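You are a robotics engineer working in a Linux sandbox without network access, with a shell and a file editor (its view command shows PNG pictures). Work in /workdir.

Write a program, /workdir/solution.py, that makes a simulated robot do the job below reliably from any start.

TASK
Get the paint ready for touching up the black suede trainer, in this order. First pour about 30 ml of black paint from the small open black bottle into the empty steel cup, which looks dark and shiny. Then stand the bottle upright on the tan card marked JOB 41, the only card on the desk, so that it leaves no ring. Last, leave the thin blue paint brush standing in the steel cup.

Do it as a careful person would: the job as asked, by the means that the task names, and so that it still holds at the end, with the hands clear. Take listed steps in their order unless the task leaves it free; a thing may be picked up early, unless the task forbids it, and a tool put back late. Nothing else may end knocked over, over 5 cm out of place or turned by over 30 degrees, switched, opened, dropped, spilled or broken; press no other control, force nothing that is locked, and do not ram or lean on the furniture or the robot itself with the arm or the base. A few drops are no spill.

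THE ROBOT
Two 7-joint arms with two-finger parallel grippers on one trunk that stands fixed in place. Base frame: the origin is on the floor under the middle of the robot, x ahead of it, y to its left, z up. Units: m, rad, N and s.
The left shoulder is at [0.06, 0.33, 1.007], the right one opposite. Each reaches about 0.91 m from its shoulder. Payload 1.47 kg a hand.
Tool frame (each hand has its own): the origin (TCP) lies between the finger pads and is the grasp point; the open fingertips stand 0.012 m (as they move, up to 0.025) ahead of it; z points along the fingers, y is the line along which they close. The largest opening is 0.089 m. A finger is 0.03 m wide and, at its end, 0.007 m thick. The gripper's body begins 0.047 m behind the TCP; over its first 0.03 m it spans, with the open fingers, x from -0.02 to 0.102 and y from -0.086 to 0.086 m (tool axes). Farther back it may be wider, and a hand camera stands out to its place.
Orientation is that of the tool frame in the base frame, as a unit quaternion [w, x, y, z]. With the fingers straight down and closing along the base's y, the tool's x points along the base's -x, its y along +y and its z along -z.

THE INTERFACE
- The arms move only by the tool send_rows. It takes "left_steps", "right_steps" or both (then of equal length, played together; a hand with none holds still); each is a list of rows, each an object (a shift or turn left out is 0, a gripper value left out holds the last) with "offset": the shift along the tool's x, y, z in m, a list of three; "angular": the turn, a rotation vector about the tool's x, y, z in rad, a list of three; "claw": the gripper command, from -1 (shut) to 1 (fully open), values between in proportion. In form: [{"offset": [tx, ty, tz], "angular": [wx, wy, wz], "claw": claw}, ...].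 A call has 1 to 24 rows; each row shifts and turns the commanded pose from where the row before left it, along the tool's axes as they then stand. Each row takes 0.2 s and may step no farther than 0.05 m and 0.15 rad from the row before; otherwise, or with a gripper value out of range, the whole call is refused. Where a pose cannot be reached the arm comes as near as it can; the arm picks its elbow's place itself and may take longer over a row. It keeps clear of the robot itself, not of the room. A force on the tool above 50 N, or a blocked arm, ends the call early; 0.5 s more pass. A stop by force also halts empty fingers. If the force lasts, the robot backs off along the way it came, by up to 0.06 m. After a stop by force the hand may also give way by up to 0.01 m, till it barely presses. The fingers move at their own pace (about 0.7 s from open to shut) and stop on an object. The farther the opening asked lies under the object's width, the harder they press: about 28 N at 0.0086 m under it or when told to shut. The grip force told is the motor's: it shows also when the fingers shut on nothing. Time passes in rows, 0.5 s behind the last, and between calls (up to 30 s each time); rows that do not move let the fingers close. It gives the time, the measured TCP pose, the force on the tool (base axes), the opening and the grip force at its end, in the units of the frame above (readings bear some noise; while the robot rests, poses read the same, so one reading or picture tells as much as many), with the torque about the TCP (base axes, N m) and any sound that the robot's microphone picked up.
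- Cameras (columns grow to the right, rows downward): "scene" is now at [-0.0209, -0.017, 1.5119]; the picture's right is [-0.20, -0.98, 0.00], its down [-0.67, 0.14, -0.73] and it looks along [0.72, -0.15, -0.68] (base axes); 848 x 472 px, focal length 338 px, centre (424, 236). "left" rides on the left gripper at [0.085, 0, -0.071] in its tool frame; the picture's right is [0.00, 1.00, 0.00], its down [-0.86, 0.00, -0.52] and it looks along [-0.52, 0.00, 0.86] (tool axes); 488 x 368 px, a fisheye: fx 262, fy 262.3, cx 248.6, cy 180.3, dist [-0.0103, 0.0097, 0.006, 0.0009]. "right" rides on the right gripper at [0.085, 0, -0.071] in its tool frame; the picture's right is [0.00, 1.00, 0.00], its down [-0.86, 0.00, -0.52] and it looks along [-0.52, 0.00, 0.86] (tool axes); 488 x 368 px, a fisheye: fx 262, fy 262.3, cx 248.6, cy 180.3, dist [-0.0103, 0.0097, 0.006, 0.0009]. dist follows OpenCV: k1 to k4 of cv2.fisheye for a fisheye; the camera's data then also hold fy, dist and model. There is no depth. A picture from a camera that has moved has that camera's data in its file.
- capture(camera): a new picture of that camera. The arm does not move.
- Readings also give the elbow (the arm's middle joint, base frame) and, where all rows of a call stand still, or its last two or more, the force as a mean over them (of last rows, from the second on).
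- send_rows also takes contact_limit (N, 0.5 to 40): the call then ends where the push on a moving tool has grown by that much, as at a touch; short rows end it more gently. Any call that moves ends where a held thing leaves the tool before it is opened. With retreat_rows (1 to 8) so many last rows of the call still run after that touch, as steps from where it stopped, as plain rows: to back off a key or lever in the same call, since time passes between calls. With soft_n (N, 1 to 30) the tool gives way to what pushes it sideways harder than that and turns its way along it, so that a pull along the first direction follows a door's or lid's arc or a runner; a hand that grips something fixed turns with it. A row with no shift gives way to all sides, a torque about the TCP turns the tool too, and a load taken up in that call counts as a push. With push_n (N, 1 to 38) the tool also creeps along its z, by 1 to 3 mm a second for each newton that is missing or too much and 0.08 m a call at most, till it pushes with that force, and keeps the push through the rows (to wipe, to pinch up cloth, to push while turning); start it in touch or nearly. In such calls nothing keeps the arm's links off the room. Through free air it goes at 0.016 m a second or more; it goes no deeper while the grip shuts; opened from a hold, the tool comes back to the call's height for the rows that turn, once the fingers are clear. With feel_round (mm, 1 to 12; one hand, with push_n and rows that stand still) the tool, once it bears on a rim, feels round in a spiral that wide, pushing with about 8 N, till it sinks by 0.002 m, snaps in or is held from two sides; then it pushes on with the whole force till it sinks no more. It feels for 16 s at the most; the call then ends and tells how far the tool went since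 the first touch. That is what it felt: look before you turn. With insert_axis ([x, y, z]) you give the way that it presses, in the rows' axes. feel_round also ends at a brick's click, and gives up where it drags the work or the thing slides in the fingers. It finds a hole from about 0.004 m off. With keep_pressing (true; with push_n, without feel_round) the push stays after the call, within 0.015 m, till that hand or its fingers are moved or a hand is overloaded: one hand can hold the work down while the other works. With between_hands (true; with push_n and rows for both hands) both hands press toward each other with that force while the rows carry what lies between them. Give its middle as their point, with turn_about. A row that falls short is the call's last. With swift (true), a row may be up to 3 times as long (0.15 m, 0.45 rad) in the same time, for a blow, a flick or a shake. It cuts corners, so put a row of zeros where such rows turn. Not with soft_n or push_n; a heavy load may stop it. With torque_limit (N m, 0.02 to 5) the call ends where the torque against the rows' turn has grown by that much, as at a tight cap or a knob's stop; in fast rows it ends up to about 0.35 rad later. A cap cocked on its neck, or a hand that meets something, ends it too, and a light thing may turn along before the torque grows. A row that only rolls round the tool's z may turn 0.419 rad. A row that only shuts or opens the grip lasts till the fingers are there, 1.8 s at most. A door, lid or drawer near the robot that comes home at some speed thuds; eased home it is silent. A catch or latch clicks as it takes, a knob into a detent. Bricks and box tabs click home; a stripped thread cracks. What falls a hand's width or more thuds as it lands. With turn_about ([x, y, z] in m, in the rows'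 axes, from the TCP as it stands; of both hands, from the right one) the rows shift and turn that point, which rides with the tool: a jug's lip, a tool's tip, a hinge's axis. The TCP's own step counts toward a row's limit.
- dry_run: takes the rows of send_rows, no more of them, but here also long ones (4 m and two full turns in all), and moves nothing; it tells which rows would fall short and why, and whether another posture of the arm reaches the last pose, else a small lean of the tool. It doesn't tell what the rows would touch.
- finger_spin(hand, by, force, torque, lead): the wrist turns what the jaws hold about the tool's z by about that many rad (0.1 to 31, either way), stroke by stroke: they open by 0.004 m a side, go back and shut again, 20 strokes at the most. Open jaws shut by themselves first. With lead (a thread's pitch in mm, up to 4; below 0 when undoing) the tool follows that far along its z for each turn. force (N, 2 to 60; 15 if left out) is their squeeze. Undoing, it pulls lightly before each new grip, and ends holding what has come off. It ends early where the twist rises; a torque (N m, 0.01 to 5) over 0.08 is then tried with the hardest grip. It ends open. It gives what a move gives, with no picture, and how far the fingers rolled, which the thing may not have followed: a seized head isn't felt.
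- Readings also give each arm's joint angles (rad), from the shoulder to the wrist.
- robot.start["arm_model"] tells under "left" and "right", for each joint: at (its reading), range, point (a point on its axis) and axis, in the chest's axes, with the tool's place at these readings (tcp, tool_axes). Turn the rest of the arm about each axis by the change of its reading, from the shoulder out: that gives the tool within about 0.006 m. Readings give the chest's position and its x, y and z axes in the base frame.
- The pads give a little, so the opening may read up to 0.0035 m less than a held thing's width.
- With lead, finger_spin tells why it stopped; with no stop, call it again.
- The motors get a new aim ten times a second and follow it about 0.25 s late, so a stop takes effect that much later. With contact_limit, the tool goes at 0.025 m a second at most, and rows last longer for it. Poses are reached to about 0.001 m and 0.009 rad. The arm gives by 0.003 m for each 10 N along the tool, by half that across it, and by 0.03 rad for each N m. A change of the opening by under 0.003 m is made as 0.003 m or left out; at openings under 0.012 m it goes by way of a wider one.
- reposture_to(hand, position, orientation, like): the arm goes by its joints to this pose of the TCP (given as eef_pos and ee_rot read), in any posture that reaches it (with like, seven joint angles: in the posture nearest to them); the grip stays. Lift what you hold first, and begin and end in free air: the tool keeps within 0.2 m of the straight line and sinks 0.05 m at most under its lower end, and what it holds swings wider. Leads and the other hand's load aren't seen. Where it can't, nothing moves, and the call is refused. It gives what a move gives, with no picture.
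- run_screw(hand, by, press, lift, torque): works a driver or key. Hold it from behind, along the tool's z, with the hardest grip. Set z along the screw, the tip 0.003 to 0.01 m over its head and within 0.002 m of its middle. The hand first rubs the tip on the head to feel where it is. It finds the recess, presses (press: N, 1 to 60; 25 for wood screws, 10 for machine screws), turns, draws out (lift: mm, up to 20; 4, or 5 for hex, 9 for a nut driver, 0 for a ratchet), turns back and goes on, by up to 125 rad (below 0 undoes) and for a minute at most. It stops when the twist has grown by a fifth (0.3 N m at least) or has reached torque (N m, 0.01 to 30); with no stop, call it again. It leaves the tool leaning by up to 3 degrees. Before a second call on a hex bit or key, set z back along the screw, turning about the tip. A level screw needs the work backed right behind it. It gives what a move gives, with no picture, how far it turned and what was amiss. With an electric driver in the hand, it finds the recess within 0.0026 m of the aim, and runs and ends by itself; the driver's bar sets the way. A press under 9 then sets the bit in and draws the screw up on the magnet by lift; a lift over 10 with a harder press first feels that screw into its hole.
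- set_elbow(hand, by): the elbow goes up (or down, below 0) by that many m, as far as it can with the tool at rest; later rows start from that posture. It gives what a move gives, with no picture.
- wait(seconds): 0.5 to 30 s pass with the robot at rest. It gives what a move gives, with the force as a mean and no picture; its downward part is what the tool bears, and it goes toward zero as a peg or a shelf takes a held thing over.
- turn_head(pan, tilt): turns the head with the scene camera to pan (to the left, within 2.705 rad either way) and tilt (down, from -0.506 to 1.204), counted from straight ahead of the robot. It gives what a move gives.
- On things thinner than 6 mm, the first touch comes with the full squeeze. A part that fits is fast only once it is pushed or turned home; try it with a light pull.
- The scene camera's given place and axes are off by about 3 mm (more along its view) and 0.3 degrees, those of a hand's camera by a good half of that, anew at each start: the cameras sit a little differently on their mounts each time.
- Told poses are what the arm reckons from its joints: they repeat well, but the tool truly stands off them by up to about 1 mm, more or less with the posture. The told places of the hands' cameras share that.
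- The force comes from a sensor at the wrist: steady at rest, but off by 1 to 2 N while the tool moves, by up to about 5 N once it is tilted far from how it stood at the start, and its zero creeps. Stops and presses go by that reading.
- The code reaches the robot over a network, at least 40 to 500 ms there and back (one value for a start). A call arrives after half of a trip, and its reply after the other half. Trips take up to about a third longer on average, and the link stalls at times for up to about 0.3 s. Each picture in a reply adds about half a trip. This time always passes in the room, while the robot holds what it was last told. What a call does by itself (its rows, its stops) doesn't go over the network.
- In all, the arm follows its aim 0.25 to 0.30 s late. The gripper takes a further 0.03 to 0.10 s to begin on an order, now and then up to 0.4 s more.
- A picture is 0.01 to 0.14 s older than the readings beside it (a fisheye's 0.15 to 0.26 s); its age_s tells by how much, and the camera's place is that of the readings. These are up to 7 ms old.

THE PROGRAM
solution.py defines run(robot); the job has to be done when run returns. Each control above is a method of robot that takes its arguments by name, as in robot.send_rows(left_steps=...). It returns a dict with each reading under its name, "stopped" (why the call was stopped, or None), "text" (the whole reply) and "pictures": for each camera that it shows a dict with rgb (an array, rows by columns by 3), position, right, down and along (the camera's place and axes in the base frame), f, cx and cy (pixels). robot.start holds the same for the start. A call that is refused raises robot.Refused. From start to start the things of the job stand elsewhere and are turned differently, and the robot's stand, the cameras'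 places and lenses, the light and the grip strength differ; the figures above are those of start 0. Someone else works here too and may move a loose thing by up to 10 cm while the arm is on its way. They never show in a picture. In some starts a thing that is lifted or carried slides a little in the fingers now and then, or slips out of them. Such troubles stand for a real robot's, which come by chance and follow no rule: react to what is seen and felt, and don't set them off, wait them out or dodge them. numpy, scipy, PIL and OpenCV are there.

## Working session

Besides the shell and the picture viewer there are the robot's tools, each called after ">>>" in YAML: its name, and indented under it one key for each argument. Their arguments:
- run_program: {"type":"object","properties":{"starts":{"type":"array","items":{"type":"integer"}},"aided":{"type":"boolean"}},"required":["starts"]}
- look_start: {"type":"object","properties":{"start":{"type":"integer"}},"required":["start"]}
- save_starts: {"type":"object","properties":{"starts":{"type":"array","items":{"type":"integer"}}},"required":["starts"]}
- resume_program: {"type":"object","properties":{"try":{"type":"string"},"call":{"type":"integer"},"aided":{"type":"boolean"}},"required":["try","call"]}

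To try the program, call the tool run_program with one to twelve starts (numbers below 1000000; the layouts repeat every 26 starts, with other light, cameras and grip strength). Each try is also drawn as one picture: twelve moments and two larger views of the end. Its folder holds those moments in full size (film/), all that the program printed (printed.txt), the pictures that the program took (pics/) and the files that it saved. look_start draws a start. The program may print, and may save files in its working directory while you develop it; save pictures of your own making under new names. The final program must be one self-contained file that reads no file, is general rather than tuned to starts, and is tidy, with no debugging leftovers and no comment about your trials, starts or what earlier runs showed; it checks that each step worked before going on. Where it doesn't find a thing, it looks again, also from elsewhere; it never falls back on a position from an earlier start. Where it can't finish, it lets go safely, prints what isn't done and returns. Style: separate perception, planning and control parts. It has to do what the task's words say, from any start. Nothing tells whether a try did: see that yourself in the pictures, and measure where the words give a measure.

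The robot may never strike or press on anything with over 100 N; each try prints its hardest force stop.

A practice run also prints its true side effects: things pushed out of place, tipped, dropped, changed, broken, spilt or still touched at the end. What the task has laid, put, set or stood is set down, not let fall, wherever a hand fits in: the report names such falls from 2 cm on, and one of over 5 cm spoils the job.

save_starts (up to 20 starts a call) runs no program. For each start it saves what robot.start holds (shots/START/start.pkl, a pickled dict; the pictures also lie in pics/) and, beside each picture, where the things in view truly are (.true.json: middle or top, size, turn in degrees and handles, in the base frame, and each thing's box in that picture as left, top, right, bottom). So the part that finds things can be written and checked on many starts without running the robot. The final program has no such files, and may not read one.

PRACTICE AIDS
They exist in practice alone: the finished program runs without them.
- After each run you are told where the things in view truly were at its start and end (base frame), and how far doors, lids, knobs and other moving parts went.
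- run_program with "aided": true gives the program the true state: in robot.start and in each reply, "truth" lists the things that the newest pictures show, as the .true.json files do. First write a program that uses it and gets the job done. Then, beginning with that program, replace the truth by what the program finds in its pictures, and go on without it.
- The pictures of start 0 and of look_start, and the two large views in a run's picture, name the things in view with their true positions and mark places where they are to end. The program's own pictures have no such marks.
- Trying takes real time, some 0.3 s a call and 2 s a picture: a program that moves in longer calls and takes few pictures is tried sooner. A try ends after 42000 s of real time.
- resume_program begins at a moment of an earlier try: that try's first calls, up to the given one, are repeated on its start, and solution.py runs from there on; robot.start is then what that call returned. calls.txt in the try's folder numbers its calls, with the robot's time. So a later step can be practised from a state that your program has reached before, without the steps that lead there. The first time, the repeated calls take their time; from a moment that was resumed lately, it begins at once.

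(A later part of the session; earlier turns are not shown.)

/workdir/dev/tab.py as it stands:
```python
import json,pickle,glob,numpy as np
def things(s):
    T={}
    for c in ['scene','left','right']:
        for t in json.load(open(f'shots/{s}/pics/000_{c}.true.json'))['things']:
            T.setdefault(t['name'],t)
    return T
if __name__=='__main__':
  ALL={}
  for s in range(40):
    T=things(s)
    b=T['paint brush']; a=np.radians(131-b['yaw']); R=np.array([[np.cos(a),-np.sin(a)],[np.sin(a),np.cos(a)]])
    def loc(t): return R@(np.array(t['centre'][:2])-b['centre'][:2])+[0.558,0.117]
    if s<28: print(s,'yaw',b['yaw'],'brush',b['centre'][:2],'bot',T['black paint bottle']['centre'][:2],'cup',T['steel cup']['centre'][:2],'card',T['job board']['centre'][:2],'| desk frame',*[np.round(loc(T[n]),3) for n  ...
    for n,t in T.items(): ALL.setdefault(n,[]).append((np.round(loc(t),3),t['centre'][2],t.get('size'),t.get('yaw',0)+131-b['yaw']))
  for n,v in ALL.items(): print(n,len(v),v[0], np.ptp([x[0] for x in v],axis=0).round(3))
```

```bash
cd /workdir; cat src/c_planning.py
```

```text
# ======================================================================================
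# Planning
# ======================================================================================

LOOK_HEIGHT, OVER_CUP, CARRY_HEIGHT, TRANSIT_HEIGHT = 0.13, 0.16, 0.20, 0.28
BOTTLE_OPENING, BRUSH_OPENING = 0.070, 0.022
POUR_TILTS = np.radians(np.arange(20, 101, 5.0))


class Chain:
    """An arm's joints. The methods take batches of postures or poses."""

    def __init__(self, model, chest):
        self.at = np.array(model["at"])
        self.low, self.high = np.array(model["range"]).T
        self.points = np.array(model["point"]) + chest
        self.axes = unit(model["axis"])
        self.tool = Pose(np.array(model["tcp"]) + chest, Rotation.from_matrix(np.transpose(model["tool_axes"])).as_matrix())
        self.shoulder = self.points[0]
        bends = np.linspace(self.low[3], 1.2, 50)[:, None] * np.eye(7)[3]
        self.low[3] = bends[np.linalg.norm(self.forward(bends)[2][:, 4] - self.shoulder, axis=1).argmax(), 3]

    def forward(self, q):
        """The tool's place and axes, and a point and the axis of each joint."""
        R, shift = np.tile(np.eye(3), (len(q), 1, 1)), np.zeros((len(q), 3))
        points, axes = np.zeros((2, len(q), 7, 3))
        for j, (point, axis) in enumerate(zip(self.points, self.axes)):
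            points[:, j], axes[:, j] = R @ point + shift, R @ axis
            R = R @ turn((q[:, j, None] - self.at[j]) * axis)
            shift = points[:, j] - R @ point
        return R @ self.tool.p + shift, R @ self.tool.R, points, axes

    def approach(self, p, R, q, rounds):
        """Least joint motion toward the poses, as the arm itself goes: joints, miss, joint points."""
        for _ in range(rounds):
            at, axes_now, points, axes = self.forward(q)
            error = np.hstack([p - at, 0.3 * Rotation.from_matrix(R @ axes_now.swapaxes(1, 2)).as_rotvec()])
            moves = np.concatenate([np.cross(axes, at[:, None] - points), 0.3 * axes], 2)
            step = (moves @ np.linalg.solve(moves.swapaxes(1, 2) @ moves + 4e-4 * np.eye(6), error[..., None]))[..., 0]
            step /= np.maximum(1, np.abs(step).max(1, keepdims=True) / 0.3)
            q = np.clip(q + step, self.low + 0.05, self.high - 0.05)
        return q, np.linalg.norm(error, axis=1), points

    def easy_posture(self, p, R):
        """Joints with the elbow up and the wrist little twisted."""
        q = np.tile([0.0, 0.0, 0.0, 1.8, 0.0, 0.8, 0.0], (len(p), 1))
        q[:, 0] = np.arctan2(*(p - self.shoulder).T[1::-1]) * self.axes[0, 2]
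        return self.approach(p, R, q, 50)[0]

    def facing(self, point):
        return heading_of(point - self.shoulder)


def hand_spheres(opening):
    """Spheres (x, y, z, radius in tool axes) that fill the hand."""
    half, tip, span = opening / 2, fingertip_reach(opening), knuckle_span(opening)
    spheres = [(0.092, 0, -0.083, 0.025), (0.06, 0, -0.108, 0.018), (-0.04, 0, -0.1, 0.025), (0, 0, -0.19, 0.045)]
    spheres += product((-0.008, 0.013), (-0.033, 0, 0.033), (-0.067, -0.1, -0.14), [0.022])
    for side in (-1, 1):
        spheres += product((-0.01, 0, 0.01), [side * (half + 0.004)], tip - np.array([0.005, 0.018, 0.032]), [0.005])
        spheres += [(0, side * (half + 0.012), -0.024, 0.014), (0, side * (span - 0.012), -0.052, 0.013)]
    return np.array(spheres, float)


def bottle_spheres(bottle):
    """Spheres that fill the bottle; the pose is that of its foot."""
    rings = [(0.004, BOTTLE_RADIUS), (0.026, BOTTLE_RADIUS), (BOTTLE_SHOULDER, BOTTLE_RADIUS), (BOTTLE_HEIGHT - 0.004, LIP_RADIUS)]
    centres = bottle.world(np.vstack([(radius - 0.004) * circle(12) + height * UP for height, radius in rings]))
    return np.column_stack([centres, np.full(len(centres), 0.004)])


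class Room:
    """Distances to what stands on the desk and to the things tracked as cylinders."""
    LOWEST = 0.025

    def __init__(self, desk):
        self.desk = desk
        self.standing = {}
        self.distances = None

    def track(self, name, foot, radius, height):
        self.standing[name] = (foot, radius, height)
        if self.desk.erase(foot, radius + 0.02):
            self.distances = None

    def distance(self, points, ignoring):
        desk = self.desk
        if self.distances is None:
            heights = np.arange(desk.LAYERS) * desk.CELL
            solid = (desk.height[..., None] >= heights) & (desk.height[..., None] >= self.LOWEST)
            self.distances = (ndimage.distance_transform_edt(~solid) * desk.CELL).astype(np.float32)
        above = points[..., 2] - desk.z
        layers = np.clip(np.rint(above / desk.CELL), 0, desk.LAYERS - 1).astype(int)
        nearest = self.distances[(*desk.cells(points), layers)] + np.maximum(above - desk.LAYERS * desk.CELL, 0)
        for name, (foot, radius, height) in self.standing.items():
            if name not in ignoring:
                aside = np.linalg.norm(points[..., :2] - foot[:2], axis=-1) - radius
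                nearest = np.minimum(nearest, np.hypot(np.maximum(aside, 0), np.maximum(above - height, 0)))
        return nearest


@dataclass
class Option:
    """One way to do a step: the tool's waypoints, what speaks against it, and how it was rated."""
    poses: list
    cost: float = 0.0
    detail: object = None
    score: float = -np.inf


def fill_in(paths):
    """Places and axes along paths with equally many waypoints, indexed by step and path."""
    p = np.array([[pose.p for pose in path] for path in paths]).swapaxes(0, 1)
    R = np.array([[pose.R for pose in path] for path in paths]).swapaxes(0, 1)
    places, axes = [p[0]], [R[0]]
    for k in range(len(p) - 1):
        shift, twist = p[k + 1] - p[k], Rotation.from_matrix(R[k].swapaxes(1, 2) @ R[k + 1]).as_rotvec()
        steps = int(max(np.linalg.norm(shift, axis=1).max() / 0.02, np.linalg.norm(twist, axis=1).max() / 0.1)) + 1
        for share in np.arange(1, steps + 1) / steps:
            places.append(p[k] + share * shift)
            axes.append(R[k] @ turn(share * twist))
    return np.array(places), np.array(axes)


def ranked(options, chain, room, spheres, start=None, ignoring=()):
    """The options that the arm can follow without touching anything, the best first.

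    start is the tool's pose with the joints; without it the arm begins in an easy posture."""
    places, axes = fill_in([[start[0]] + option.poses if start else option.poses for option in options])
    q = np.tile(start[1], (len(options), 1)) if start else chain.easy_posture(places[0], axes[0])
    radii = np.append(spheres[:, 3], [0.06] * 4)
    bulky = radii > 0.01
    miss, free, clear = [], [], []
    for p, R in zip(places, axes):
        q, error, joints = chain.approach(p, R, q, 4)
        forearm = joints[:, 3, None] + np.linspace(0.4, 1, 4)[:, None] * (joints[:, 4] - joints[:, 3])[:, None]
        centres = np.hstack([p[:, None] + spheres[:, :3] @ R.swapaxes(1, 2), forearm])
        over_desk = (centres[..., 2] - radii)[:, bulky].min(1) - room.desk.z - 0.008
        clear.append(np.minimum((room.distance(centres, ignoring) - radii).min(1), over_desk))
        free.append(np.minimum(q - chain.low, chain.high - q).min(1))
        miss.append(error)
    miss, free, clear = np.max(miss, 0), np.min(free[1:], 0), np.min(clear[1:], 0)
    swing = Rotation.from_matrix(axes[:-1].reshape(-1, 3, 3).swapaxes(1, 2) @ axes[1:].reshape(-1, 3, 3)).magnitude()
    scores = 3 * np.minimum(clear / 0.025, 1) + 2 * np.minimum(free / 0.5, 1) - 0.2 * swing.reshape(-1, len(options)).sum(0)
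    for option, score in zip(options, scores):
        option.score = score - option.cost
    usable = (miss < 0.002) & (free > 0.08) & (clear > -0.003)
    return sorted((option for option, ok in zip(options, usable) if ok), key=lambda option: -option.score)


def fan(chain, point, widest, step=15):
    """Headings about the line from the shoulder to a point, each with the cost of its slant."""
    return [(chain.facing(point) + np.radians(off), 0.4 * (off / 60) ** 2) for off in range(-widest, widest + 1, step)]


def survey_poses(side, sweep):
    """A zigzag of camera places over one half of the space in front; later sweeps lie elsewhere."""
    poses = []
    for step in range(9):
        R = aimed(0.0, np.radians(58 - step - 4 * sweep))
        eye = [0.36 + 0.05 * step, side * (0.24 + 0.11 * (step % 2) + (0, 0.1, -0.06)[sweep]) + 0.04, 1.18 + 0.01 * sweep]
        poses.append(Pose.holding(CAMERA_AT, eye, R))
    return poses


def rest_pose(side):
    return Pose(np.array([0.38, 0.45 * side, 1.1]), aimed(0.2 * side, np.radians(60)))


def look_options(chain, point, desk, holding):
    """Poses from which the hand's camera looks down on a point; past the bottle, if it is holding that."""
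    options = []
    shorts = (0.12, 0.17, 0.22, 0.07) if holding else (0.05, 0.12, 0.0, 0.19)
    for (heading, cost), (rank, short) in product(fan(chain, point, 40, 20), enumerate(shorts)):
        for R in [bottle_at(holding, point, heading).R] if holding else [aimed(heading, pitch) for pitch in (0.9, 0.6)]:
            pose = Pose(at_height(point - short * level(heading), desk.z + CARRY_HEIGHT), R)
            options.append(Option([pose] if holding else [pose.raised_to(desk.z + TRANSIT_HEIGHT), pose], cost + 0.5 * rank))
    return options


# ---- The bottle ----

def in_hand(pitch, height):
    """The pose of the bottle's foot in the tool's axes, for a grip at this pitch and height."""
    R = aimed(0.0, pitch).T
    return Pose(-height * R @ UP, R)


def bottle_at(held, foot, heading):
    """The tool's pose that stands the held bottle upright there, the fingers along heading."""
    axis = held.R[:, 2]
    ahead = unit(UP - axis * axis[2])
    R = np.column_stack([level(heading), np.cross(UP, level(heading)), UP]) @ np.array([ahead, np.cross(axis, ahead), axis])
    return Pose.holding(held.p, foot, R)


def bottle_pick_options(chain, foot, pitch_costs, height):
    """Straight down on the bottle from above; the last waypoint is the grip."""
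    options = []
    for (heading, cost), (pitch, pitch_cost) in product(fan(chain, foot, 75), pitch_costs.items()):
        grip = Pose(foot + height * UP, aimed(heading, pitch))
        options.append(Option([grip.raised_to(foot[2] + TRANSIT_HEIGHT), grip], cost + pitch_cost))
    return options


def bottle_stand_options(chain, held, spot, leeway=np.zeros(3)):
    """Straight down on the spot, or up to the leeway to either side of it; the detail is that shift."""
    options = []
    for (heading, cost), share in product(fan(chain, spot, 70, 7), (0, -0.5, 0.5, -1, 1) if leeway.any() else [0]):
        down = bottle_at(held, spot + share * leeway, heading)
        options.append(Option([down.raised_to(spot[2] + CARRY_HEIGHT), down], cost + 0.8 * abs(share), share * leeway))
    return options


def free_spots(room, chains, avoiding):
    """Bare places well inside the desk's top that these arms reach with ease, the best first."""
    desk = room.desk
    spots = desk.grid[ndimage.distance_transform_edt(desk.top) * desk.CELL > 0.045]
    rough = ndimage.uniform_filter(desk.height, 13)[desk.cells(spots)]
    clear = room.distance(spots, ignoring=["bottle"])
    for point, radius in avoiding:
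        clear = np.minimum(clear, np.linalg.norm(spots - point, axis=1) - radius)
    merit = np.minimum(clear, 0.085) - 2 * np.maximum(rough - 0.004, 0)
    for chain in chains:
        reach = np.linalg.norm(spots[:, :2] - chain.shoulder[:2], axis=1)
        merit -= 0.01 * reach + 0.4 * np.maximum(reach - 0.7, 0) + 0.4 * np.maximum(0.38 - reach, 0)
    merit[clear < BOTTLE_RADIUS + 0.008] = -np.inf
    while np.isfinite(merit).any():
        best = spots[merit.argmax()]
        merit[np.linalg.norm(spots - best, axis=1) < 0.03] = -np.inf
        yield best


def gauge_options(chain, held, cup):
    """The upright bottle low beside the cup, so that the camera sees down the cup's far wall."""
    options = []
    for heading, cost in fan(chain, cup, 90):
        pose = bottle_at(held, cup - 0.07 * level(heading) + 0.058 * UP, heading)
        options.append(Option([pose.raised_to(cup[2] + OVER_CUP), pose], cost, heading))
    return options


def tilt_to_keep(ml):
    return float(np.interp(-ml, [-bottle_keeps(tilt) for tilt in POUR_TILTS], POUR_TILTS))


class Pour:
    """Tipping the held bottle over the cup, with the lip as low as the hand and the bottle allow."""
    SHORT = 0.002

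    def __init__(self, held, cup, heading, toward):
        self.cup, self.heading, self.toward = cup, heading, toward
        self.upright = bottle_at(held, cup, heading).R
        self.lip = held.p + self.upright.T @ (BOTTLE_HEIGHT * UP + LIP_RADIUS * level(toward))
        spheres = np.vstack([hand_spheres(2 * BOTTLE_RADIUS), bottle_spheres(held)])
        around = (spheres[:, :3] - self.lip) @ self._axes(POUR_TILTS[:, None]).swapaxes(1, 2) - self.SHORT * level(toward)
        reach = spheres[:, 3] + np.interp(POUR_TILTS, np.radians([30, 60]), [0.02, 0.01])[:, None]
        aside = np.maximum(np.linalg.norm(around[..., :2], axis=2) - CUP_RADIUS, 0)
        needed = np.where(aside < reach, np.sqrt(np.maximum(reach ** 2 - aside ** 2, 0)) - around[..., 2], 0)
        self.rises = ndimage.maximum_filter1d(needed.max(1), 3)

    def _axes(self, tilt):
        return turn(tilt * np.cross(UP, level(self.toward))) @ self.upright

    def at(self, tilt):
        rise = CUP_HEIGHT + np.interp(tilt, POUR_TILTS, self.rises)
        return Pose.holding(self.lip, self.cup + rise * UP - self.SHORT * level(self.toward), self._axes(tilt))

    def between(self, first, last):
        return [self.at(tilt) for tilt in np.linspace(first, last, int(abs(last - first) / 0.08) + 2)]


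def pour_options(chain, held, cup, tilt):
    """Ways to tip the bottle that far, forward or to a side; the detail is the Pour."""
    options = []
    for (heading, cost), aside in product(fan(chain, cup, 90), np.radians(range(-90, 91, 15))):
        pour = Pour(held, cup, heading, heading + aside)
        fall = pour.rises[POUR_TILTS > np.radians(62)].mean()
        options.append(Option(pour.between(POUR_TILTS[0], tilt), 0.5 * cost + 50 * fall + 0.6 * abs(aside), pour))
    return options


# ---- The brush ----

BRUSH_GRIP, BRUSH_HOVER, BRUSH_LEAN = 0.065, 0.17, np.radians(14)


def brush_grip(brush, side, lean, roll):
    """The fingertips about the handle; the camera is at the bristles' end if side is 1."""
    R = aimed(heading_of(side * brush.way), np.pi / 2 - lean) @ turn([roll, 0, 0])
    return Pose.holding((fingertip_reach(0.0) - BRUSH_RADIUS) * UP, brush.at(BRUSH_GRIP), R)


def brush_in_cup(held, cup, heading):
    """Waypoints that lower the held brush, bristles first, into the cup, leaning away from the hand."""
    ahead = level(heading)
    down = -np.cos(BRUSH_LEAN) * UP - np.sin(BRUSH_LEAN) * ahead
    along = unit(UP - held.way * held.way[2])
    forward = unit(ahead - down * (ahead @ down))
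    R = np.column_stack([down, forward, np.cross(down, forward)]) @ np.array([held.way, along, np.cross(held.way, along)])
    tips = [cup + (CUP_HEIGHT + 0.05) * UP, cup + (CUP_HEIGHT - 0.01) * UP - 0.003 * ahead, cup + CUP_FLOOR * UP - 0.009 * ahead]
    poses = [Pose.holding(held.at(BRUSH_LENGTH), tip, R) for tip in tips]
    return [poses[0].raised_to(cup[2] + TRANSIT_HEIGHT + 0.02)] + poses


def brush_drop_options(chain, held, cup):
    return [Option(brush_in_cup(held, cup, heading), cost) for heading, cost in fan(chain, cup, 90)]


def brush_options(chain, brush, cup):
    """From above the brush down to its grip, up again and on into the cup."""
    options = []
    for side, lean, roll in product((-1, 1), np.radians([-14, -7, 0, 7, 14]), np.radians([-4, 0, 4])):
        grip = brush_grip(brush, side, lean, roll)
        above = grip.raised_to(cup[2] + BRUSH_HOVER)
        for drop in brush_drop_options(chain, brush.seen_from(grip), cup)[::2]:
            poses = [above.raised_to(cup[2] + 0.24).shifted(-0.04 * level(chain.facing(grip.p))), above, grip, above]
            options.append(Option(poses + drop.poses, drop.cost + 3 * abs(lean) + 12 * abs(roll), (side, lean, roll)))
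    return options
```

```bash
cd /workdir; cat src/d_control.py
```

```text
# ======================================================================================
# Control: one hand
# ======================================================================================

FREE, CARRY, GENTLE, POURING, FEELING = (0.04, 0.12), (0.022, 0.08), (0.01, 0.05), (0.004, 0.018), (0.0015, 0.02)


class Slipped(Trouble):
    """What a hand held has left it."""


class NotFound(Trouble):
    """A thing does not show where it was expected."""


def paced(poses, pace):
    """The path cut into calls, each a list of poses one row apart, eased at both ends.

    pace is the longest shift and turn of a row."""
    lengths = [max(np.linalg.norm(b.p - a.p) / pace[0], np.linalg.norm(a.turn_to(b)) / pace[1], 1e-6)
               for a, b in zip(poses, poses[1:])]
    marks = np.concatenate([[0], np.cumsum(lengths)])
    calls = int(np.ceil(marks[-1] / 20))
    rows = int(np.ceil(marks[-1] / calls)) + 3
    weights = np.minimum(np.minimum(np.arange(rows) + 1, rows - np.arange(rows)), 4)
    for call in range(calls):
        along = np.interp((call + np.cumsum(weights) / weights.sum()) * marks[-1] / calls, marks, np.arange(len(marks)))
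        legs = np.minimum(along.astype(int), len(lengths) - 1)
        yield [poses[leg].toward(poses[leg + 1], at - leg) for leg, at in zip(legs, along)]


def rows_between(poses):
    return [{"offset": a.local(b.p).tolist(), "angular": a.turn_to(b).tolist()} for a, b in zip(poses, poses[1:])]


class Hand:
    """One arm with its gripper and camera. Both hands share the newest readings."""

    def __init__(self, robot, name, readings):
        self.robot, self.name, self.readings = robot, name, readings
        self.chain = Chain(readings["arm_model"][name], np.array(readings["chest position"]))
        self.load_width = None

    def _reading(self, what):
        return np.array(self.readings[f"{self.name}_{what}"], float)

    @property
    def pose(self):
        return Pose(self._reading("eef_pos"), Rotation.from_quat(np.roll(self._reading("ee_rot"), -1)).as_matrix())

    @property
    def state(self):
        return self.pose, self._reading("joint angles")

    @property
    def width(self):
        return float(self._reading("gripper_width"))

    def _call(self, control, **arguments):
        try:
            reply = getattr(self.robot, control)(**arguments)
        except self.robot.Refused as refusal:
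            raise Trouble(f"the robot refused {control}: {refusal}") from None
        self.readings.update(reply)
        return reply

    def _send(self, rows, **options):
        return self._call("send_rows", **{f"{self.name}_steps": rows}, **options)["stopped"]

    def _check_load(self):
        if self.load_width is not None and self.width < 0.5 * self.load_width:
            self.load_width = None
            raise Slipped(f"the {self.name} hand lost what it held")

    def can_follow(self, poses):
        reply = self.robot.dry_run(**{f"{self.name}_steps": rows_between([self.pose] + poses)})
        return "every row is in reach" in reply

    def travel(self, poses, pace, touch=None):
        """Go through the poses; with touch (N), end at a contact and tell whether there was one."""
        for leg in paced([self.pose] + poses, pace):
            stopped = self._send(rows_between([self.pose] + leg), **({"contact_limit": touch} if touch else {}))
            if stopped and self.load_width is not None:
                self.wait(0.8)
            self._check_load()
            if stopped and touch:
                return True
            if stopped:
                raise Trouble(f"the {self.name} hand was stopped: {stopped}")
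        if np.linalg.norm(self.pose.p - poses[-1].p) > 0.01:
            raise Trouble(f"the {self.name} hand fell short of its aim")
        return False

    def reposture(self, pose):
        """Swing the empty hand through free air to a pose, in an easy posture."""
        self._call("reposture_to", hand=self.name, position=pose.p.tolist(),
                   orientation=np.roll(Rotation.from_matrix(pose.R).as_quat(), 1).tolist(),
                   like=self.chain.easy_posture(pose.p[None], pose.R[None])[0].tolist())

    def open_to(self, opening):
        self.load_width = None
        self._send([{"claw": min(2 * opening / FULL_OPENING - 1, 1.0)}])

    def grip(self, narrowest, widest):
        """Shut the fingers; tells whether they stopped on something that wide."""
        self._send([{"claw": -1.0}])
        self.load_width = self.width if narrowest < self.width < widest else None
        return self.load_width is not None

    def wait(self, seconds):
        self._call("wait", seconds=seconds)
        self._check_load()

    def look(self):
        return View(self._call("capture", camera=self.name)["pictures"][self.name], self.pose)

    def look_past_fingers(self, *others):
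        return self.look().without(finger_parts(self.width) + list(others))


# ======================================================================================
# Control: the job
# ======================================================================================

TRIES = 4
GRIP_HEIGHT = 0.036
FETCH_PITCHES = {np.radians(pitch): abs(pitch - 44) / 20 for pitch in (33, 40, 47, 54)}
POUR_PITCHES = {np.radians(pitch): abs(pitch - 42) / 8 for pitch in (37, 42, 47)}
SAFE_TILT, FULLEST_ML = np.radians(42), 80.0


class Job:
    def __init__(self, robot):
        readings = dict(robot.start)
        self.hands = [Hand(robot, name, readings) for name in SIDES]
        self.desk = self.room = self.card = self.brush = self.bottle = self.cup = None
        self.refuted = []
        self.holder = self.held = self.gripped = None
        self.poured, self.left_at_most = 0.0, FULLEST_ML

    # ---- Shared moves ----

    def plan(self, hand, options, opening, load=None, ignoring=()):
        """The best option that the arm confirms it can follow from where it stands."""
        spheres = hand_spheres(opening) if load is None else np.vstack([hand_spheres(opening), load])
        for option in ranked(options, hand.chain, self.room, spheres, hand.state, ignoring)[:6]:
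            if hand.can_follow(option.poses):
                return option
        raise Trouble(f"the {hand.name} hand has no clear way")

    def rest(self, hand):
        """Take the empty hand up and out of the way."""
        home = rest_pose(SIDES[hand.name])
        if np.linalg.norm(hand.pose.p - home.p) > 0.02:
            up = hand.pose.raised_to(self.desk.z + 0.24)
            back = Pose(at_height(hand.chain.shoulder + 0.42 * level(hand.chain.facing(up.p)), home.p[2]), up.R)
            hand.travel([up], FREE)
            hand.travel([back], FREE)
            hand.reposture(home)

    def nearest_hand(self, *points):
        return min(self.hands, key=lambda hand: max(gap(hand.chain.shoulder, point) for point in points))

    def views_around(self, hand, point):
        """Pictures of a place, each from somewhere else."""
        load = None if self.held is None else bottle_spheres(self.held)
        options = look_options(hand.chain, point, self.desk, self.held)
        for _ in range(TRIES):
            option = self.plan(hand, options, hand.width, load, ["bottle"] if self.held else [])
            hand.travel(option.poses, CARRY if self.held else FREE)
            yield hand.look_past_fingers(*([] if load is None else [bottle_outline(self.held)]))
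            options = [other for other in options if gap(other.poses[-1].p, option.poses[-1].p) > 0.04]

    def locate(self, hand, ring, near, name):
        for view in self.views_around(hand, near):
            foot = find_ring(view, ring, self.desk, near)
            if foot is not None:
                return foot
        self.refuted.append(near)
        raise NotFound(f"the {name} was not found")

    def note_bottle(self, foot):
        self.bottle = foot
        self.room.track("bottle", foot, BOTTLE_RADIUS, BOTTLE_HEIGHT)

    def note_cup(self, foot):
        self.cup = foot
        self.room.track("cup", foot, CUP_RADIUS, CUP_HEIGHT)

    # ---- Finding everything ----

    def survey(self):
        views = []
        for sweep in range(3):
            for hand in self.hands:
                poses = survey_poses(SIDES[hand.name], sweep)
                hand.reposture(poses[0])
                views.append(hand.look_past_fingers())
                for pose in poses[1:]:
                    hand.travel([pose], FREE)
                    views.append(hand.look_past_fingers())
                hand.travel([rest_pose(SIDES[hand.name])], FREE)
            self.desk = DeskMap(views)
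            self.room = Room(self.desk)
            self.card, self.brush = find_card(views, self.desk), find_brush(views, self.desk.z + 0.01)
            bottles, cups = ([(centre, score) for centre, score in search_ring(views, ring, self.desk)
                              if all(gap(centre, place) > 0.02 for place in self.refuted)] for ring in (MOUTH_EDGE, CUP_RIM))
            found = {"card": self.card, "brush": self.brush,
                     "bottle": bottles and bottles[0][1] > 0.45, "cup": cups and cups[0][1] > 0.35}
            if all(found.values()):
                self.note_bottle(at_height(bottles[0][0], self.desk.z))
                self.note_cup(at_height(cups[0][0], self.desk.z))
                return
        raise Trouble("not found: " + ", ".join(name for name, thing in found.items() if not thing))

    # ---- Moving the bottle ----

    def pick_bottle(self, hand, pitch_costs):
        """Take the bottle from above and lift it clear of the desk."""
        hand.open_to(BOTTLE_OPENING)
        for _ in range(TRIES):
            options = bottle_pick_options(hand.chain, self.bottle, pitch_costs, GRIP_HEIGHT)
            above, grip = self.plan(hand, options, BOTTLE_OPENING, ignoring=["bottle"]).poses
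            hand.travel([above], FREE)
            hand.travel([grip.raised_to(self.desk.z + LOOK_HEIGHT)], CARRY)
            foot = find_ring(hand.look_past_fingers(), BOTTLE_MOUTH, self.desk, self.bottle)
            if foot is None or gap(foot, self.bottle) > 0.015:
                hand.travel([above], FREE)
                self.note_bottle(self.locate(hand, BOTTLE_MOUTH, self.bottle, "bottle") if foot is None else foot)
                continue
            self.note_bottle(foot)
            grip = Pose(foot + GRIP_HEIGHT * UP, grip.R)
            hand.travel([grip.raised_to(self.desk.z + LOOK_HEIGHT - 0.01)], GENTLE)
            if not hand.travel([grip], GENTLE, touch=4.0):
                expected = Pose(hand.pose.local(foot), hand.pose.R.T)
                if refit_bottle(hand.look(), expected, np.inf) is not None and hand.grip(0.042, 0.052):
                    self.holder = hand
                    self.held = self.gripped = refit_bottle(hand.look(), expected, np.inf) or expected
                    hand.travel([grip.shifted(0.015 * UP)], FEELING)
                    hand.travel([grip.raised_to(self.desk.z + CARRY_HEIGHT)], GENTLE)
                    return
                hand.open_to(BOTTLE_OPENING)
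            hand.travel([hand.pose.raised_to(above.p[2])], CARRY)
        raise Trouble("the bottle could not be gripped")

    def check_grip(self, view=None):
        """See how the bottle sits in the fingers now; tells how far its mouth has slid since the grip."""
        held = refit_bottle(view or self.holder.look(), self.held)
        if held is None:
            raise Trouble("the bottle's mouth does not show between the fingers")
        self.held = held
        return np.linalg.norm(held.world(BOTTLE_HEIGHT * UP) - self.gripped.world(BOTTLE_HEIGHT * UP))

    def lower_bottle(self, down):
        """Stand the bottle on what lies under it, by touch, and take the hand up."""
        hand = self.holder
        hand.travel([down.shifted(0.04 * UP)], GENTLE)
        if hand.travel([down.shifted(0.012 * UP)], GENTLE, touch=3.0):
            hand.travel([hand.pose.shifted(0.008 * UP)], GENTLE)
        if not hand.travel([down.shifted(-0.015 * UP)], FEELING, touch=2.5):
            raise Trouble("the bottle found nothing to stand on")
        self.note_bottle(at_height(hand.pose.world(self.held.p), self.desk.z))
        hand.open_to(BOTTLE_OPENING)
        self.holder = self.held = None
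        hand.travel([hand.pose.raised_to(self.desk.z + LOOK_HEIGHT)], GENTLE)

    def plan_to_stand(self, spot, leeway=np.zeros(3)):
        options = bottle_stand_options(self.holder.chain, self.held, spot, leeway)
        return self.plan(self.holder, options, self.holder.width, bottle_spheres(self.held), ["bottle"])

    def pour_pitches(self, hand):
        """The grip's pitches from which this hand can both pour and reach the card, with their costs."""
        costs = {}
        for pitch, cost in POUR_PITCHES.items():
            held = in_hand(pitch, GRIP_HEIGHT)
            spheres = np.vstack([hand_spheres(2 * BOTTLE_RADIUS), bottle_spheres(held)])
            steps = [(pour_options(hand.chain, held, self.cup, np.radians(88)), ["bottle", "cup"]),
                     (bottle_stand_options(hand.chain, held, self.card.centre, self.card.leeway()), ["bottle"])]
            bests = [ranked(options, hand.chain, self.room, spheres, None, ignoring) for options, ignoring in steps]
            costs[pitch] = cost - sum(0.5 * best[0].score if best else -3.0 for best in bests)
        return costs

    def park_bottle(self, taker):
        """Stand the held bottle on a bare spot from which that hand can take it."""
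        giver = self.holder
        spheres = np.vstack([hand_spheres(BOTTLE_OPENING), bottle_spheres(self.held)])
        rated = []
        for spot in islice(free_spots(self.room, [giver.chain, taker.chain], [(self.card.centre, 0.06)]), 8):
            putting = ranked(bottle_stand_options(giver.chain, self.held, spot), giver.chain, self.room, spheres,
                             giver.state, ["bottle"])
            taking = ranked(bottle_pick_options(taker.chain, spot, POUR_PITCHES, GRIP_HEIGHT), taker.chain, self.room,
                            hand_spheres(BOTTLE_OPENING), None, ["bottle"])
            if putting and taking:
                rated.append((min(putting[0].score, taking[0].score) - 0.15 * len(rated), spot))
        if not rated:
            raise Trouble("there is no free spot for the bottle")
        spot = max(rated, key=lambda entry: entry[0])[1]
        giver.travel(self.plan_to_stand(spot).poses[:1], CARRY)
        self.check_grip()
        above, down = self.plan_to_stand(spot).poses
        giver.travel([above], CARRY)
        self.lower_bottle(down)

    def hold_bottle(self):
        """Get the bottle into the hand that reaches the cup and the card, if need be by way of the other."""
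        pourer = self.nearest_hand(self.cup, self.card.centre)
        fetcher = self.nearest_hand(self.bottle)
        if self.holder is None and fetcher is not pourer and gap(pourer.chain.shoulder, self.bottle) > 0.65:
            self.pick_bottle(fetcher, FETCH_PITCHES)
        if self.holder not in (None, pourer):
            self.park_bottle(pourer)
            self.rest(fetcher)
        if self.holder is None:
            self.pick_bottle(pourer, self.pour_pitches(pourer))
        return pourer

    # ---- Pouring ----

    def look_into_cup(self, least, most):
        """Note where the cup stands and how the bottle sits; tells how many ml are in the cup."""
        hand, tried = self.holder, []
        for _ in range(TRIES):
            options = [option for option in gauge_options(hand.chain, self.held, self.cup)
                       if all(abs(option.detail - heading) > 0.4 for heading in tried)]
            option = self.plan(hand, options, hand.width, bottle_spheres(self.held), ["bottle"])
            hand.travel(option.poses[:1], CARRY)
            hand.travel(option.poses[1:], GENTLE)
            hand.wait(2.0)
            view = hand.look()
            hand.travel(option.poses[:1], GENTLE)
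            self.check_grip(view)
            cup = find_ring(view, CUP_RIM, self.desk, self.cup, 0.03)
            self.note_cup(self.locate(hand, CUP_RIM, self.cup, "cup") if cup is None else cup)
            if cup is not None:
                ml = paint_in_cup(view, cup, least, most) if most > 0 else 0.0
                if ml is not None:
                    return ml
                tried.append(option.detail)
        raise Trouble("the paint's level in the cup does not show")

    def tip_bottle(self, tilt):
        """Tip the bottle over the cup, let the paint run and tip it back; not if cup or grip have shifted."""
        hand = self.holder
        options = pour_options(hand.chain, self.held, self.cup, tilt)
        pour = self.plan(hand, options, hand.width, bottle_spheres(self.held), ["bottle", "cup"]).detail
        hand.travel([pour.at(POUR_TILTS[0])], CARRY)
        hand.travel(pour.between(POUR_TILTS[0], SAFE_TILT), GENTLE)
        view = hand.look()
        held, cup = refit_bottle(view, self.held), find_ring(view, CUP_RIM, self.desk, self.cup, 0.03)
        if held and np.linalg.norm(held.turn_to(self.held)) < 0.06 and cup is not None and gap(cup, self.cup) < 0.008:
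            onset = max(min(tilt_to_keep(self.left_at_most) - 0.12, tilt), SAFE_TILT)
            hand.travel(pour.between(SAFE_TILT, onset), GENTLE)
            self.left_at_most = bottle_keeps(tilt)
            hand.travel(pour.between(onset, tilt), POURING)
            hand.wait(4.0)
            hand.travel(pour.between(tilt, tilt - 0.25), GENTLE)
            hand.wait(1.5)
            hand.travel(pour.between(tilt - 0.25, SAFE_TILT), GENTLE)
        hand.travel(pour.between(SAFE_TILT, POUR_TILTS[0]), GENTLE)

    def pour(self):
        """Pour in portions that cannot overshoot, reading the cup's level after each."""
        for regrips_left in (2, 1, 0):
            hand = self.hold_bottle()
            self.note_cup(self.locate(hand, CUP_RIM, self.cup, "cup"))
            if self.check_grip() < 0.006 or self.left_at_most < FULLEST_ML or not regrips_left:
                break
            self.park_bottle(hand)
        for _ in range(2 * TRIES):
            self.poured = self.look_into_cup(self.poured - 3, 1.2 * (FULLEST_ML - self.left_at_most))
            missing = WANTED_ML - self.poured
            if missing < 2.5:
                return
            self.tip_bottle(tilt_to_keep(self.left_at_most - missing))
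        raise Trouble(f"only {self.poured:.0f} ml are in the cup")

    # ---- The card ----

    def stand_on_card(self):
        for _ in range(TRIES):
            hand = self.hold_bottle()
            cards = (find_card([view], self.desk, self.card.centre) for view in self.views_around(hand, self.card.centre))
            card = next(filter(None, cards), None)
            if card is None:
                raise Trouble("the card was not found")
            self.card = card
            self.check_grip()
            above, down = self.plan_to_stand(card.centre, card.leeway()).poses
            hand.travel([above], CARRY)
            hand.travel([down.shifted(0.04 * UP)], GENTLE)
            view, foot = hand.look(), down.world(self.held.p)
            self.check_grip(view)
            if card_has_moved(view.without(finger_parts(hand.width) + [bottle_outline(self.held)]), card):
                hand.travel([above], CARRY)
                continue
            self.lower_bottle(bottle_at(self.held, foot, heading_of(down.R[:, 2])))
            foot = find_ring(hand.look_past_fingers(), BOTTLE_MOUTH, self.desk, self.bottle)
            self.note_bottle(self.locate(hand, BOTTLE_MOUTH, self.bottle, "bottle") if foot is None else foot)
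            if card.margin(self.bottle) > BOTTLE_RADIUS:
                self.rest(hand)
                return
        raise Trouble("the bottle does not stand on the card")

    # ---- The brush ----

    def pick_brush(self):
        """Pinch the brush's handle with the hand that can take it on to the cup."""
        def rating(hand):
            options = ranked(brush_options(hand.chain, self.brush, self.cup), hand.chain, self.room,
                             hand_spheres(BRUSH_OPENING), hand.state)
            return options[0].score if options else -np.inf

        hand = max(self.hands, key=rating)
        for _ in range(TRIES):
            sightings = (find_brush([view], self.brush.butt[2]) for view in self.views_around(hand, self.brush.at(0.09)))
            brush = next(filter(None, sightings), None)
            if brush is None:
                raise Trouble("the brush was not found")
            self.brush = brush
            option = self.plan(hand, brush_options(hand.chain, brush, self.cup), BRUSH_OPENING)
            hand.travel(option.poses[:2], FREE)
            hand.open_to(0.04)
            hand.travel([option.poses[2].shifted(0.04 * UP)], CARRY)
            brush = refit_brush(hand.look_past_fingers(), brush)
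            if brush is not None:
                grip = brush_grip(brush, *option.detail)
                hand.open_to(BRUSH_OPENING)
                hand.travel([grip.shifted(0.03 * UP), grip.shifted(0.012 * UP)], GENTLE)
                hand.travel([grip.shifted(-0.012 * UP)], FEELING, touch=1.5)
                hand.travel([hand.pose.shifted(0.0005 * UP)], FEELING)
                grip = hand.pose
                if hand.grip(0.0015, 0.011):
                    hand.travel([grip.shifted(0.02 * UP)], GENTLE)
                    hand.travel([option.poses[3]], CARRY)
                    way = brush.seen_from(grip).way * [1, 0, 1]
                    return hand, Brush((fingertip_reach(0.0) - BRUSH_RADIUS) * UP - BRUSH_GRIP * way, way)
                hand.open_to(BRUSH_OPENING)
            hand.travel([option.poses[1]], CARRY)
        raise Trouble("the brush could not be gripped")

    def stand_brush(self):
        hand, held = self.pick_brush()
        poses = self.plan(hand, brush_drop_options(hand.chain, held, self.cup), hand.width).poses
        hand.travel(poses[:1], CARRY)
        hand.travel(poses[1:2], CARRY)
        hand.travel(poses[2:], GENTLE, touch=2.0)
        hand.open_to(0.03)
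        hand.travel([hand.pose.shifted(0.06 * (0.3 * UP - hand.pose.R[:, 2]))], GENTLE)
        hand.travel([hand.pose.raised_to(self.desk.z + TRANSIT_HEIGHT)], CARRY)
        self.rest(hand)


def run(robot):
    job = Job(robot)
    try:
        job.survey()
        job.pour()
        job.stand_on_card()
        job.stand_brush()
    except Trouble as trouble:
        print("Not done:", trouble)
```

```bash
cd /workdir; cat dev/t21.py; echo ------; cat dev/t20.py; echo ------; cat dev/sol.py; echo -----; cat dev/pourdata.py; echo ----; cat dev/trace.py; echo; cat dev/ed.py; nproc; free -g
```

```text
from t15 import *
ims=[];lab=[]
for run in sys.argv[1:]:
    row=[]
    for v in run_views(run,who=['look_into_cup','check_grip','pick_bottle'],fingers=False):
        if v.m['n'] not in(23,30,34,38,42,46,50,37,41,45): continue
        h=v.held or S.Pose(v.tool.local(S.at_height(v.truth['black paint bottle']['centre'],0.7)),v.tool.R.T)
        h=S.refit_bottle(v,h); m=v.tool.world(h.world(0.074*S.UP))
        G=m+S.plane_grid([-0.02]*2,[0.02]*2,0.0,0.04/240)@S.turn(S.heading_of(v.tool.R[:,2])*S.UP).T
        im=(255*(v.sample(v.rgb,G)[0]/255)**0.4).astype(np.uint8)[::-1,::-1,::-1].copy()
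        row.append((im,f"{run[-2:]} {v.m['tag']} n{v.m['n']} D{(v.eye[2]-m[2])*1000:.0f} o{(v.eye-m)@S.level(S.heading_of(v.tool.R[:,2]))*1000:.0f}"))
    row=(row+[(np.zeros((240,240,3),np.uint8),'')]*6); row=row[:1]+row[1:6] if '11_start11' not in run else row[:4]+row[5:7]; ims+=[r[0] for r in row]; lab+=[r[1] for r in row]
mont(ims,6,'dev/m.png',1,lab)
------
from t15 import *
ims=[];lab=[]
for run in sys.argv[1:]:
    D=run_desk(run); row=[]
    for v in run_views(run,who=['look_into_cup','lic'],fingers=False):
        cup=S.find_ring(v,S.CUP_RIM,D,v.m['cup'],0.03)
        if cup is None: continue
        c,r,s=rim(v,cup+0.092*S.UP); far=S.heading_of(c-v.eye); w=S.level(far); T=np.array(v.truth['steel cup']['centre'])
        hs=np.arange(-0.012,0.04,0.00025); rad=np.interp(hs,*S.CUP_INSIDE); a=far+np.linspace(1.2,-1.2,100)
        P=S.at_height(c,D.z)+hs[::-1,None,None]*S.UP+rad[::-1,None,None]*S.level(a)[None]
        im=v.sample(v.rgb,P)[0]; prof=np.median(im[:,25:75].mean(2),1)
        if 'high' not in v.m['tag']: print(run[-2:],v.m['tag'],f'H{(v.eye[2]-c[2])*1000:.0f} off{S.gap(v.eye,c)*1000:.0f} r{r*1000:.2f} s{s:.2f} along{(c-T)@w*1000:.1f} vs first {(c-cup)@w*1000:.2f} z{D.z:.4f}',round(S.paint_in_cup(v,S.at_height(c,D.z),-3,60) or -1,1),end=' | ')
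        else: print(f'high H{(v.eye[2]-c[2])*1000:.0f} r{r*1000:.2f}',round(S.paint_in_cup(v,S.at_height(c,D.z),-3,60) or -1,1))
        im=(255*np.clip(im/max(np.percentile(prof[:-30],98)*1.3,30),0,1)**0.8).astype(np.uint8)[...,::-1].copy()
        for k in range(0,208,20): im[k,:6]=(0,255,0); im[k,48:52]=(0,255,0)
        row.append((im,f"{run[-2:]}{v.m['tag'][:4]}"))
    row=(row+[(np.zeros((208,100,3),np.uint8),'')]*12)[:12]; ims+=[r[0] for r in row]; lab+=[r[1] for r in row]
mont(ims,12,'dev/m.png',1.25,lab)
------
import glob,json,cv2,numpy as np,sys,types
S=types.ModuleType('S'); sys.modules['S']=S
for f in sorted(glob.glob('/workdir/src/*.py')): exec(compile(open(f).read(),f,'exec'),S.__dict__)
M=np.array([[0,1,0],[-0.8562,0,-0.5165],[-0.5165,0,0.8562]])
def load(png,opening=0.0888,extra=[]):
    d=json.load(open(png[:-4]+'.json')); d['rgb']=cv2.imread(png)[...,::-1].copy()
    R=np.array([d['right'],d['down'],d['along']]).T@M; R=S.Rotation.from_matrix(R).as_matrix()
    v=S.View(d,S.Pose(np.array(d['position'])-R@S.CAMERA_AT,R))
    if opening is not None: v=v.without(S.finger_parts(opening)+extra)
    v.name=png; return v
def files(run): return sorted(glob.glob(run+'/pics/*.png'),key=lambda f:(int(f.split('/')[-1].split('_')[0]),f))[3:]
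def views(run,**k): return [load(f,**k) for f in files(run)]
np.set_printoptions(precision=4,suppress=True,linewidth=200)
import pickle
def run_views(run,who=None,tag=None,fingers=True):
    "views of a traced run with their notes"
    run=sorted(glob.glob(f'/workdir/runs/{run}*'))[0]; fs=files(run); out=[]
    for m,f in zip(pickle.load(open(run+'/meta.pkl','rb')),fs):
        if (who and m['who'] not in who) or (tag and tag not in m['tag']): continue
        v=load(f,m['width'] if fingers else None); v.m=m; v.truth={t['name']:t for t in m['truth']}; v.held=m['held'] and S.Pose(*m['held']); out.append(v)
    return out
def run_desk(run):
    D=S.DeskMap.__new__(S.DeskMap); D.__dict__=pickle.load(open(sorted(glob.glob(f'/workdir/runs/{run}*'))[0]+'/desk.pkl','rb')); return D
-----
_lic=Job.look_into_cup
def lic(self,least,most):
    TAG[0]=f'g{len(DIPS)}'
    try: ml=_lic(self,least,most)
    except Trouble as t:
        if 'level' not in str(t): raise
        ml=self.poured
    hand=self.holder; h=heading_of(hand.pose.R[:,2]); TAG[0]+=' high'
    hand.look(); TAG[0]=''
    log('GAUGE',round(ml,1),'range',least,most); print('gauge',round(ml,1),DIPS[-1:] and round(DIPS[-1],1))
    return ml
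Job.look_into_cup=lic
DIPS=[]
_tip=Job.tip_bottle
def tip(self,tilt):
    DIPS.append(np.degrees(tilt)); log('DIP',DIPS[-1]); TAG[0]=f'd{len(DIPS)}'; _tip(self,tilt); TAG[0]=''
Job.tip_bottle=tip
_wait=Hand.wait
def wait(self,s):
    _wait(self,s)
    if s==4.0: self.look()
Hand.wait=wait
_trav=Hand.travel
def trav(self,poses,pace,touch=None):
    r=_trav(self,poses,pace,touch)
    import inspect
    if inspect.stack()[1].function in('stand_brush',) or (inspect.stack()[1].function=='pick_brush' and self.load_width): TAG[0]='b'; self.look(); TAG[0]=''
    return r
Hand.travel=trav
----
# ---- development only ----
import pickle, traceback, json
LOG=open('log.txt','w')
def log(*a): print(*a,file=LOG,flush=True)
np.set_printoptions(precision=4,suppress=True,linewidth=200)
NV=[0]; TAG=['']
_call=Hand._call
def call(self,control,**k):
    r=_call(self,control,**k)
    if control!='capture':
        log(f"{r['time_s']:.1f} {self.name[0]} {control} p{self.pose.p} w{self.width:.4f} F{r.get(self.name+'_mean force') or r[self.name+'_wrist_force']} q{np.round(self.state[1],2)}",r['stopped'] or '', *[v for k,v in r.items() if 'sound' in k or 'heard' in k])
        if r['stopped'] and 'as was asked' not in r['stopped']: log('   TEXT',r['text'][:700])
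    return r
Hand._call=call
_look=Hand.look
def look(self):
    v=_look(self); import inspect
    who=[f.function for f in inspect.stack()[1:5] if not f.function.startswith(('look_past','<')) and f.function!='look'][0]
    NV[0]+=1; t=self.readings.get('truth') or []
    log(f'  VIEW {NV[0]+2} {self.name} {who} {TAG[0]}',*[f"{x['name']}{x['centre']}t{x.get('tilt')}" for x in t if x['name'] in('black paint bottle','steel cup','paint brush') and who!='survey'])
    META.append(dict(n=NV[0]+2,hand=self.name,who=who,tag=TAG[0],width=self.width,truth=t,t=self.readings['time_s'],held=None if JOB[0].held is None else (JOB[0].held.p,JOB[0].held.R),cup=JOB[0].cup,z=JOB[0].desk and JOB[0].desk.z))
    return v
META=[]; JOB=[None]
Hand.look=look
_can=Hand.can_follow
def can(self,poses):
    ok=_can(self,poses)
    if not ok: log('  DRY no',self.robot.dry_run(**{f"{self.name}_steps": rows_between([self.pose] + poses)})['text'][:400])
    return ok
Hand.can_follow=can
def wrap(name,show):
    f=globals()[name]
    def g(*a,**k):
        r=f(*a,**k); log('  ',name,show(r,*a) if r is not None else None); return r
    globals()[name]=g
wrap('find_ring',lambda r,*a:r); wrap('find_card',lambda r,*a:r); wrap('find_brush',lambda r,*a:r); wrap('refit_brush',lambda r,*a:r)
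wrap('refit_bottle',lambda r,v,h,*a:((r.world(BOTTLE_HEIGHT*UP)*1000).round(1),'tilt',round(float(np.degrees(np.arccos((v.tool.R@r.R)[2,2]))),1),v.tool.world(r.world(0.037*UP))))
wrap('paint_in_cup',lambda r,*a:r); wrap('card_has_moved',lambda r,*a:r)
wrap('ranked',lambda r,*a:(len(r),len(a[0]),round(float(r[0].score),2) if r else None))
_init=Job.__init__
def init(self,robot): _init(self,robot); JOB[0]=self
Job.__init__=init
_ti=Trouble.__init__
def ti(self,*a): _ti(self,*a); log('TROUBLE',*a,[f.name for f in traceback.extract_stack()[-6:-1]])
Trouble.__init__=ti
_run=run
def run(robot):
    try: _run(robot)
    finally:
        pickle.dump(META,open('meta.pkl','wb'))
        if JOB[0].desk: pickle.dump({k:(v.astype(np.float32) if getattr(v,'dtype',0)==float and v.ndim else v) for k,v in JOB[0].desk.__dict__.items()},open('desk.pkl','wb'))

A,B,C,D=['/workdir/src/'+f for f in('a_head.py','b_perception.py','c_planning.py','d_control.py')]
def sub(f,a,b,cnt=1):
    s=open(f).read(); assert a in s,(f,a); open(f,'w').write(s.replace(a,b,cnt))
def between(f,a,b,new):
    s=open(f).read(); i=s.index(a); j=s.index(b,i) if b else len(s); open(f,'w').write(s[:i]+new+s[j:])
2
               total        used        free      shared  buff/cache   available
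Mem:               3           0           3           0           0           3
Swap:              0           0           0
```

```bash
cd /workdir; for s in 0 2 23 11; do echo == $s; cat runs/011_start$s/printed.txt | cut -c1-200 | head -40; done; ls runs/011_start0
```

```text
== 0
solution.py:1431: RuntimeWarning: invalid value encountered in arccos
  wrap('refit_bottle',lambda r,v,h,*a:((r.world(BOTTLE_HEIGHT*UP)*1000).round(1),'tilt',round(float(np.degrees(np.arccos((v.tool.R@r.R)[2,2]))),1),v.tool.world(r.world(0.037*UP))))
gauge 0.0 []
gauge 8.0 68.0
gauge 26.2 78.9
gauge 28.3 80.9
== 2
gauge 0.0 []
gauge 11.4 68.0
gauge 15.1 77.1
gauge 25.1 75.2
gauge 30.4 77.7
== 23
gauge 0.0 []
gauge 8.3 68.0
gauge 16.5 78.7
gauge 25.8 86.4
gauge 27.6 89.1
== 11
solution.py:1431: RuntimeWarning: invalid value encountered in arccos
  wrap('refit_bottle',lambda r,v,h,*a:((r.world(BOTTLE_HEIGHT*UP)*1000).round(1),'tilt',round(float(np.degrees(np.arccos((v.tool.R@r.R)[2,2]))),1),v.tool.world(r.world(0.037*UP))))
gauge 0.0 []
gauge 5.3 68.0
gauge 25.1 80.3
gauge 25.8 83.0
gauge 23.7 85.4
gauge 33.3 89.5
calls.txt
desk.pkl
film
film.png
log.txt
meta.pkl
pics
printed.txt
solution.py
```

```bash
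cd /workdir; cat dev/t15.py; cat dev/mont.py | head -30; cd /workdir && PYTHONPATH=dev python3 dev/t21.py 011_start0 011_start2/ 011_start23 011_start11 2>&1 | tail -3; cat dev/t19.py
```

```text
import sys; sys.path.insert(0,'/workdir/dev')
from sol import *
from mont import mont
from tab import things
def rim(v,c0):
    c,r,s=S.fit_ring(v,S.CUP_RIM,c0); c,r,s=S.fit_ring(v,S.CUP_RIM,c)
    return c,r,s
def unroll(v,c,r0,r1,half=np.radians(110),step=0.0005):
    "inner wall unrolled: rows = depth below rim, columns = angle from the far side"
    far=S.heading_of(c-v.eye); d=np.arange(-0.005,0.1,step); a=far+np.linspace(half,-half,160)
    P=c+(r0+(r1-r0)*d/0.087)[:,None,None]*S.level(a)[None]-d[:,None,None]*S.UP
    im,cl=v.sample(v.rgb,P); return im,d
if __name__=='__main__':
    V=[(v,v.m['cup']+0.092*S.UP,v.m['tag']) for v in run_views('010_start2',fingers=False) if v.m['tag'] and v.m['tag'].split()[1] in('over','near','up6') and v.m['tag'][:2]!='68']
    V+=[(load(f'runs/006_start7/pics/{n}_right.png',None),S.at_height(things(7)['steel cup']['centre'],0.792),n) for n in('039','096','100')]
    ims=[];lab=[]
    for v,c0,t in V:
        c,r,s=rim(v,c0); print(t,c,round(r*1000,2),round(s,2))
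        im,d=unroll(v,c,0.0255,0.0195); im=(255*(im/255)**0.6).astype(np.uint8)[...,::-1].copy()
        for k in range(10,210,20): im[k,:6]=(0,255,0)
        ims.append(im); lab.append(t)
    mont(ims,6,'dev/m.png',1.6,lab)
import sys,cv2,numpy as np
def mont(files,cols,out,scale=1.0,labels=None):
    ims=[]
    for i,f in enumerate(files):
        im=cv2.imread(f) if isinstance(f,str) else f.copy()
        if scale!=1: im=cv2.resize(im,None,fx=scale,fy=scale,interpolation=cv2.INTER_AREA if scale<1 else cv2.INTER_CUBIC)
        if labels: cv2.putText(im,str(labels[i]),(3,14),0,0.5,(0,255,255),1,cv2.LINE_AA)
        ims.append(im)
    h=max(i.shape[0] for i in ims);w=max(i.shape[1] for i in ims)
    rows=(len(ims)+cols-1)//cols
    M=np.zeros((rows*h,cols*w,3),np.uint8)
    for i,im in enumerate(ims): M[i//cols*h:i//cols*h+im.shape[0],i%cols*w:i%cols*w+im.shape[1]]=im
    cv2.imwrite(out,M)
  File "/workdir/dev/sol.py", line 1, in <module>
    import glob,json,cv2,numpy as np,sys,types
ModuleNotFoundError: No module named 'cv2'
from t15 import *
ims=[];lab=[]
for run in sys.argv[1:]:
    D=run_desk(run); row=[]
    for v in run_views(run,who=['look_into_cup'],fingers=False):
        cup=S.find_ring(v,S.CUP_RIM,D,v.m['cup'],0.03)
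        if cup is None: continue
        rimc=cup+0.092*S.UP; c=v.project(rimc).astype(int); h=int(0.03/v.pixel_size(rimc))
        im=(255*(v.rgb/255)**0.6).astype(np.uint8)[...,::-1].copy()
        im=np.pad(im,((150,150),(150,150),(0,0)))[c[1]+150-h:c[1]+150+h,c[0]+150-h:c[0]+150+h]
        row.append((cv2.resize(im,(240,240),interpolation=cv2.INTER_CUBIC),f"{run[-2:]} {v.m['tag']} n{v.m['n']}"))
    row=(row+[(np.zeros((240,240,3),np.uint8),'')]*6)[:6]; ims+=[r[0] for r in row]; lab+=[r[1] for r in row]
mont(ims,6,'dev/m.png',1,lab)
```

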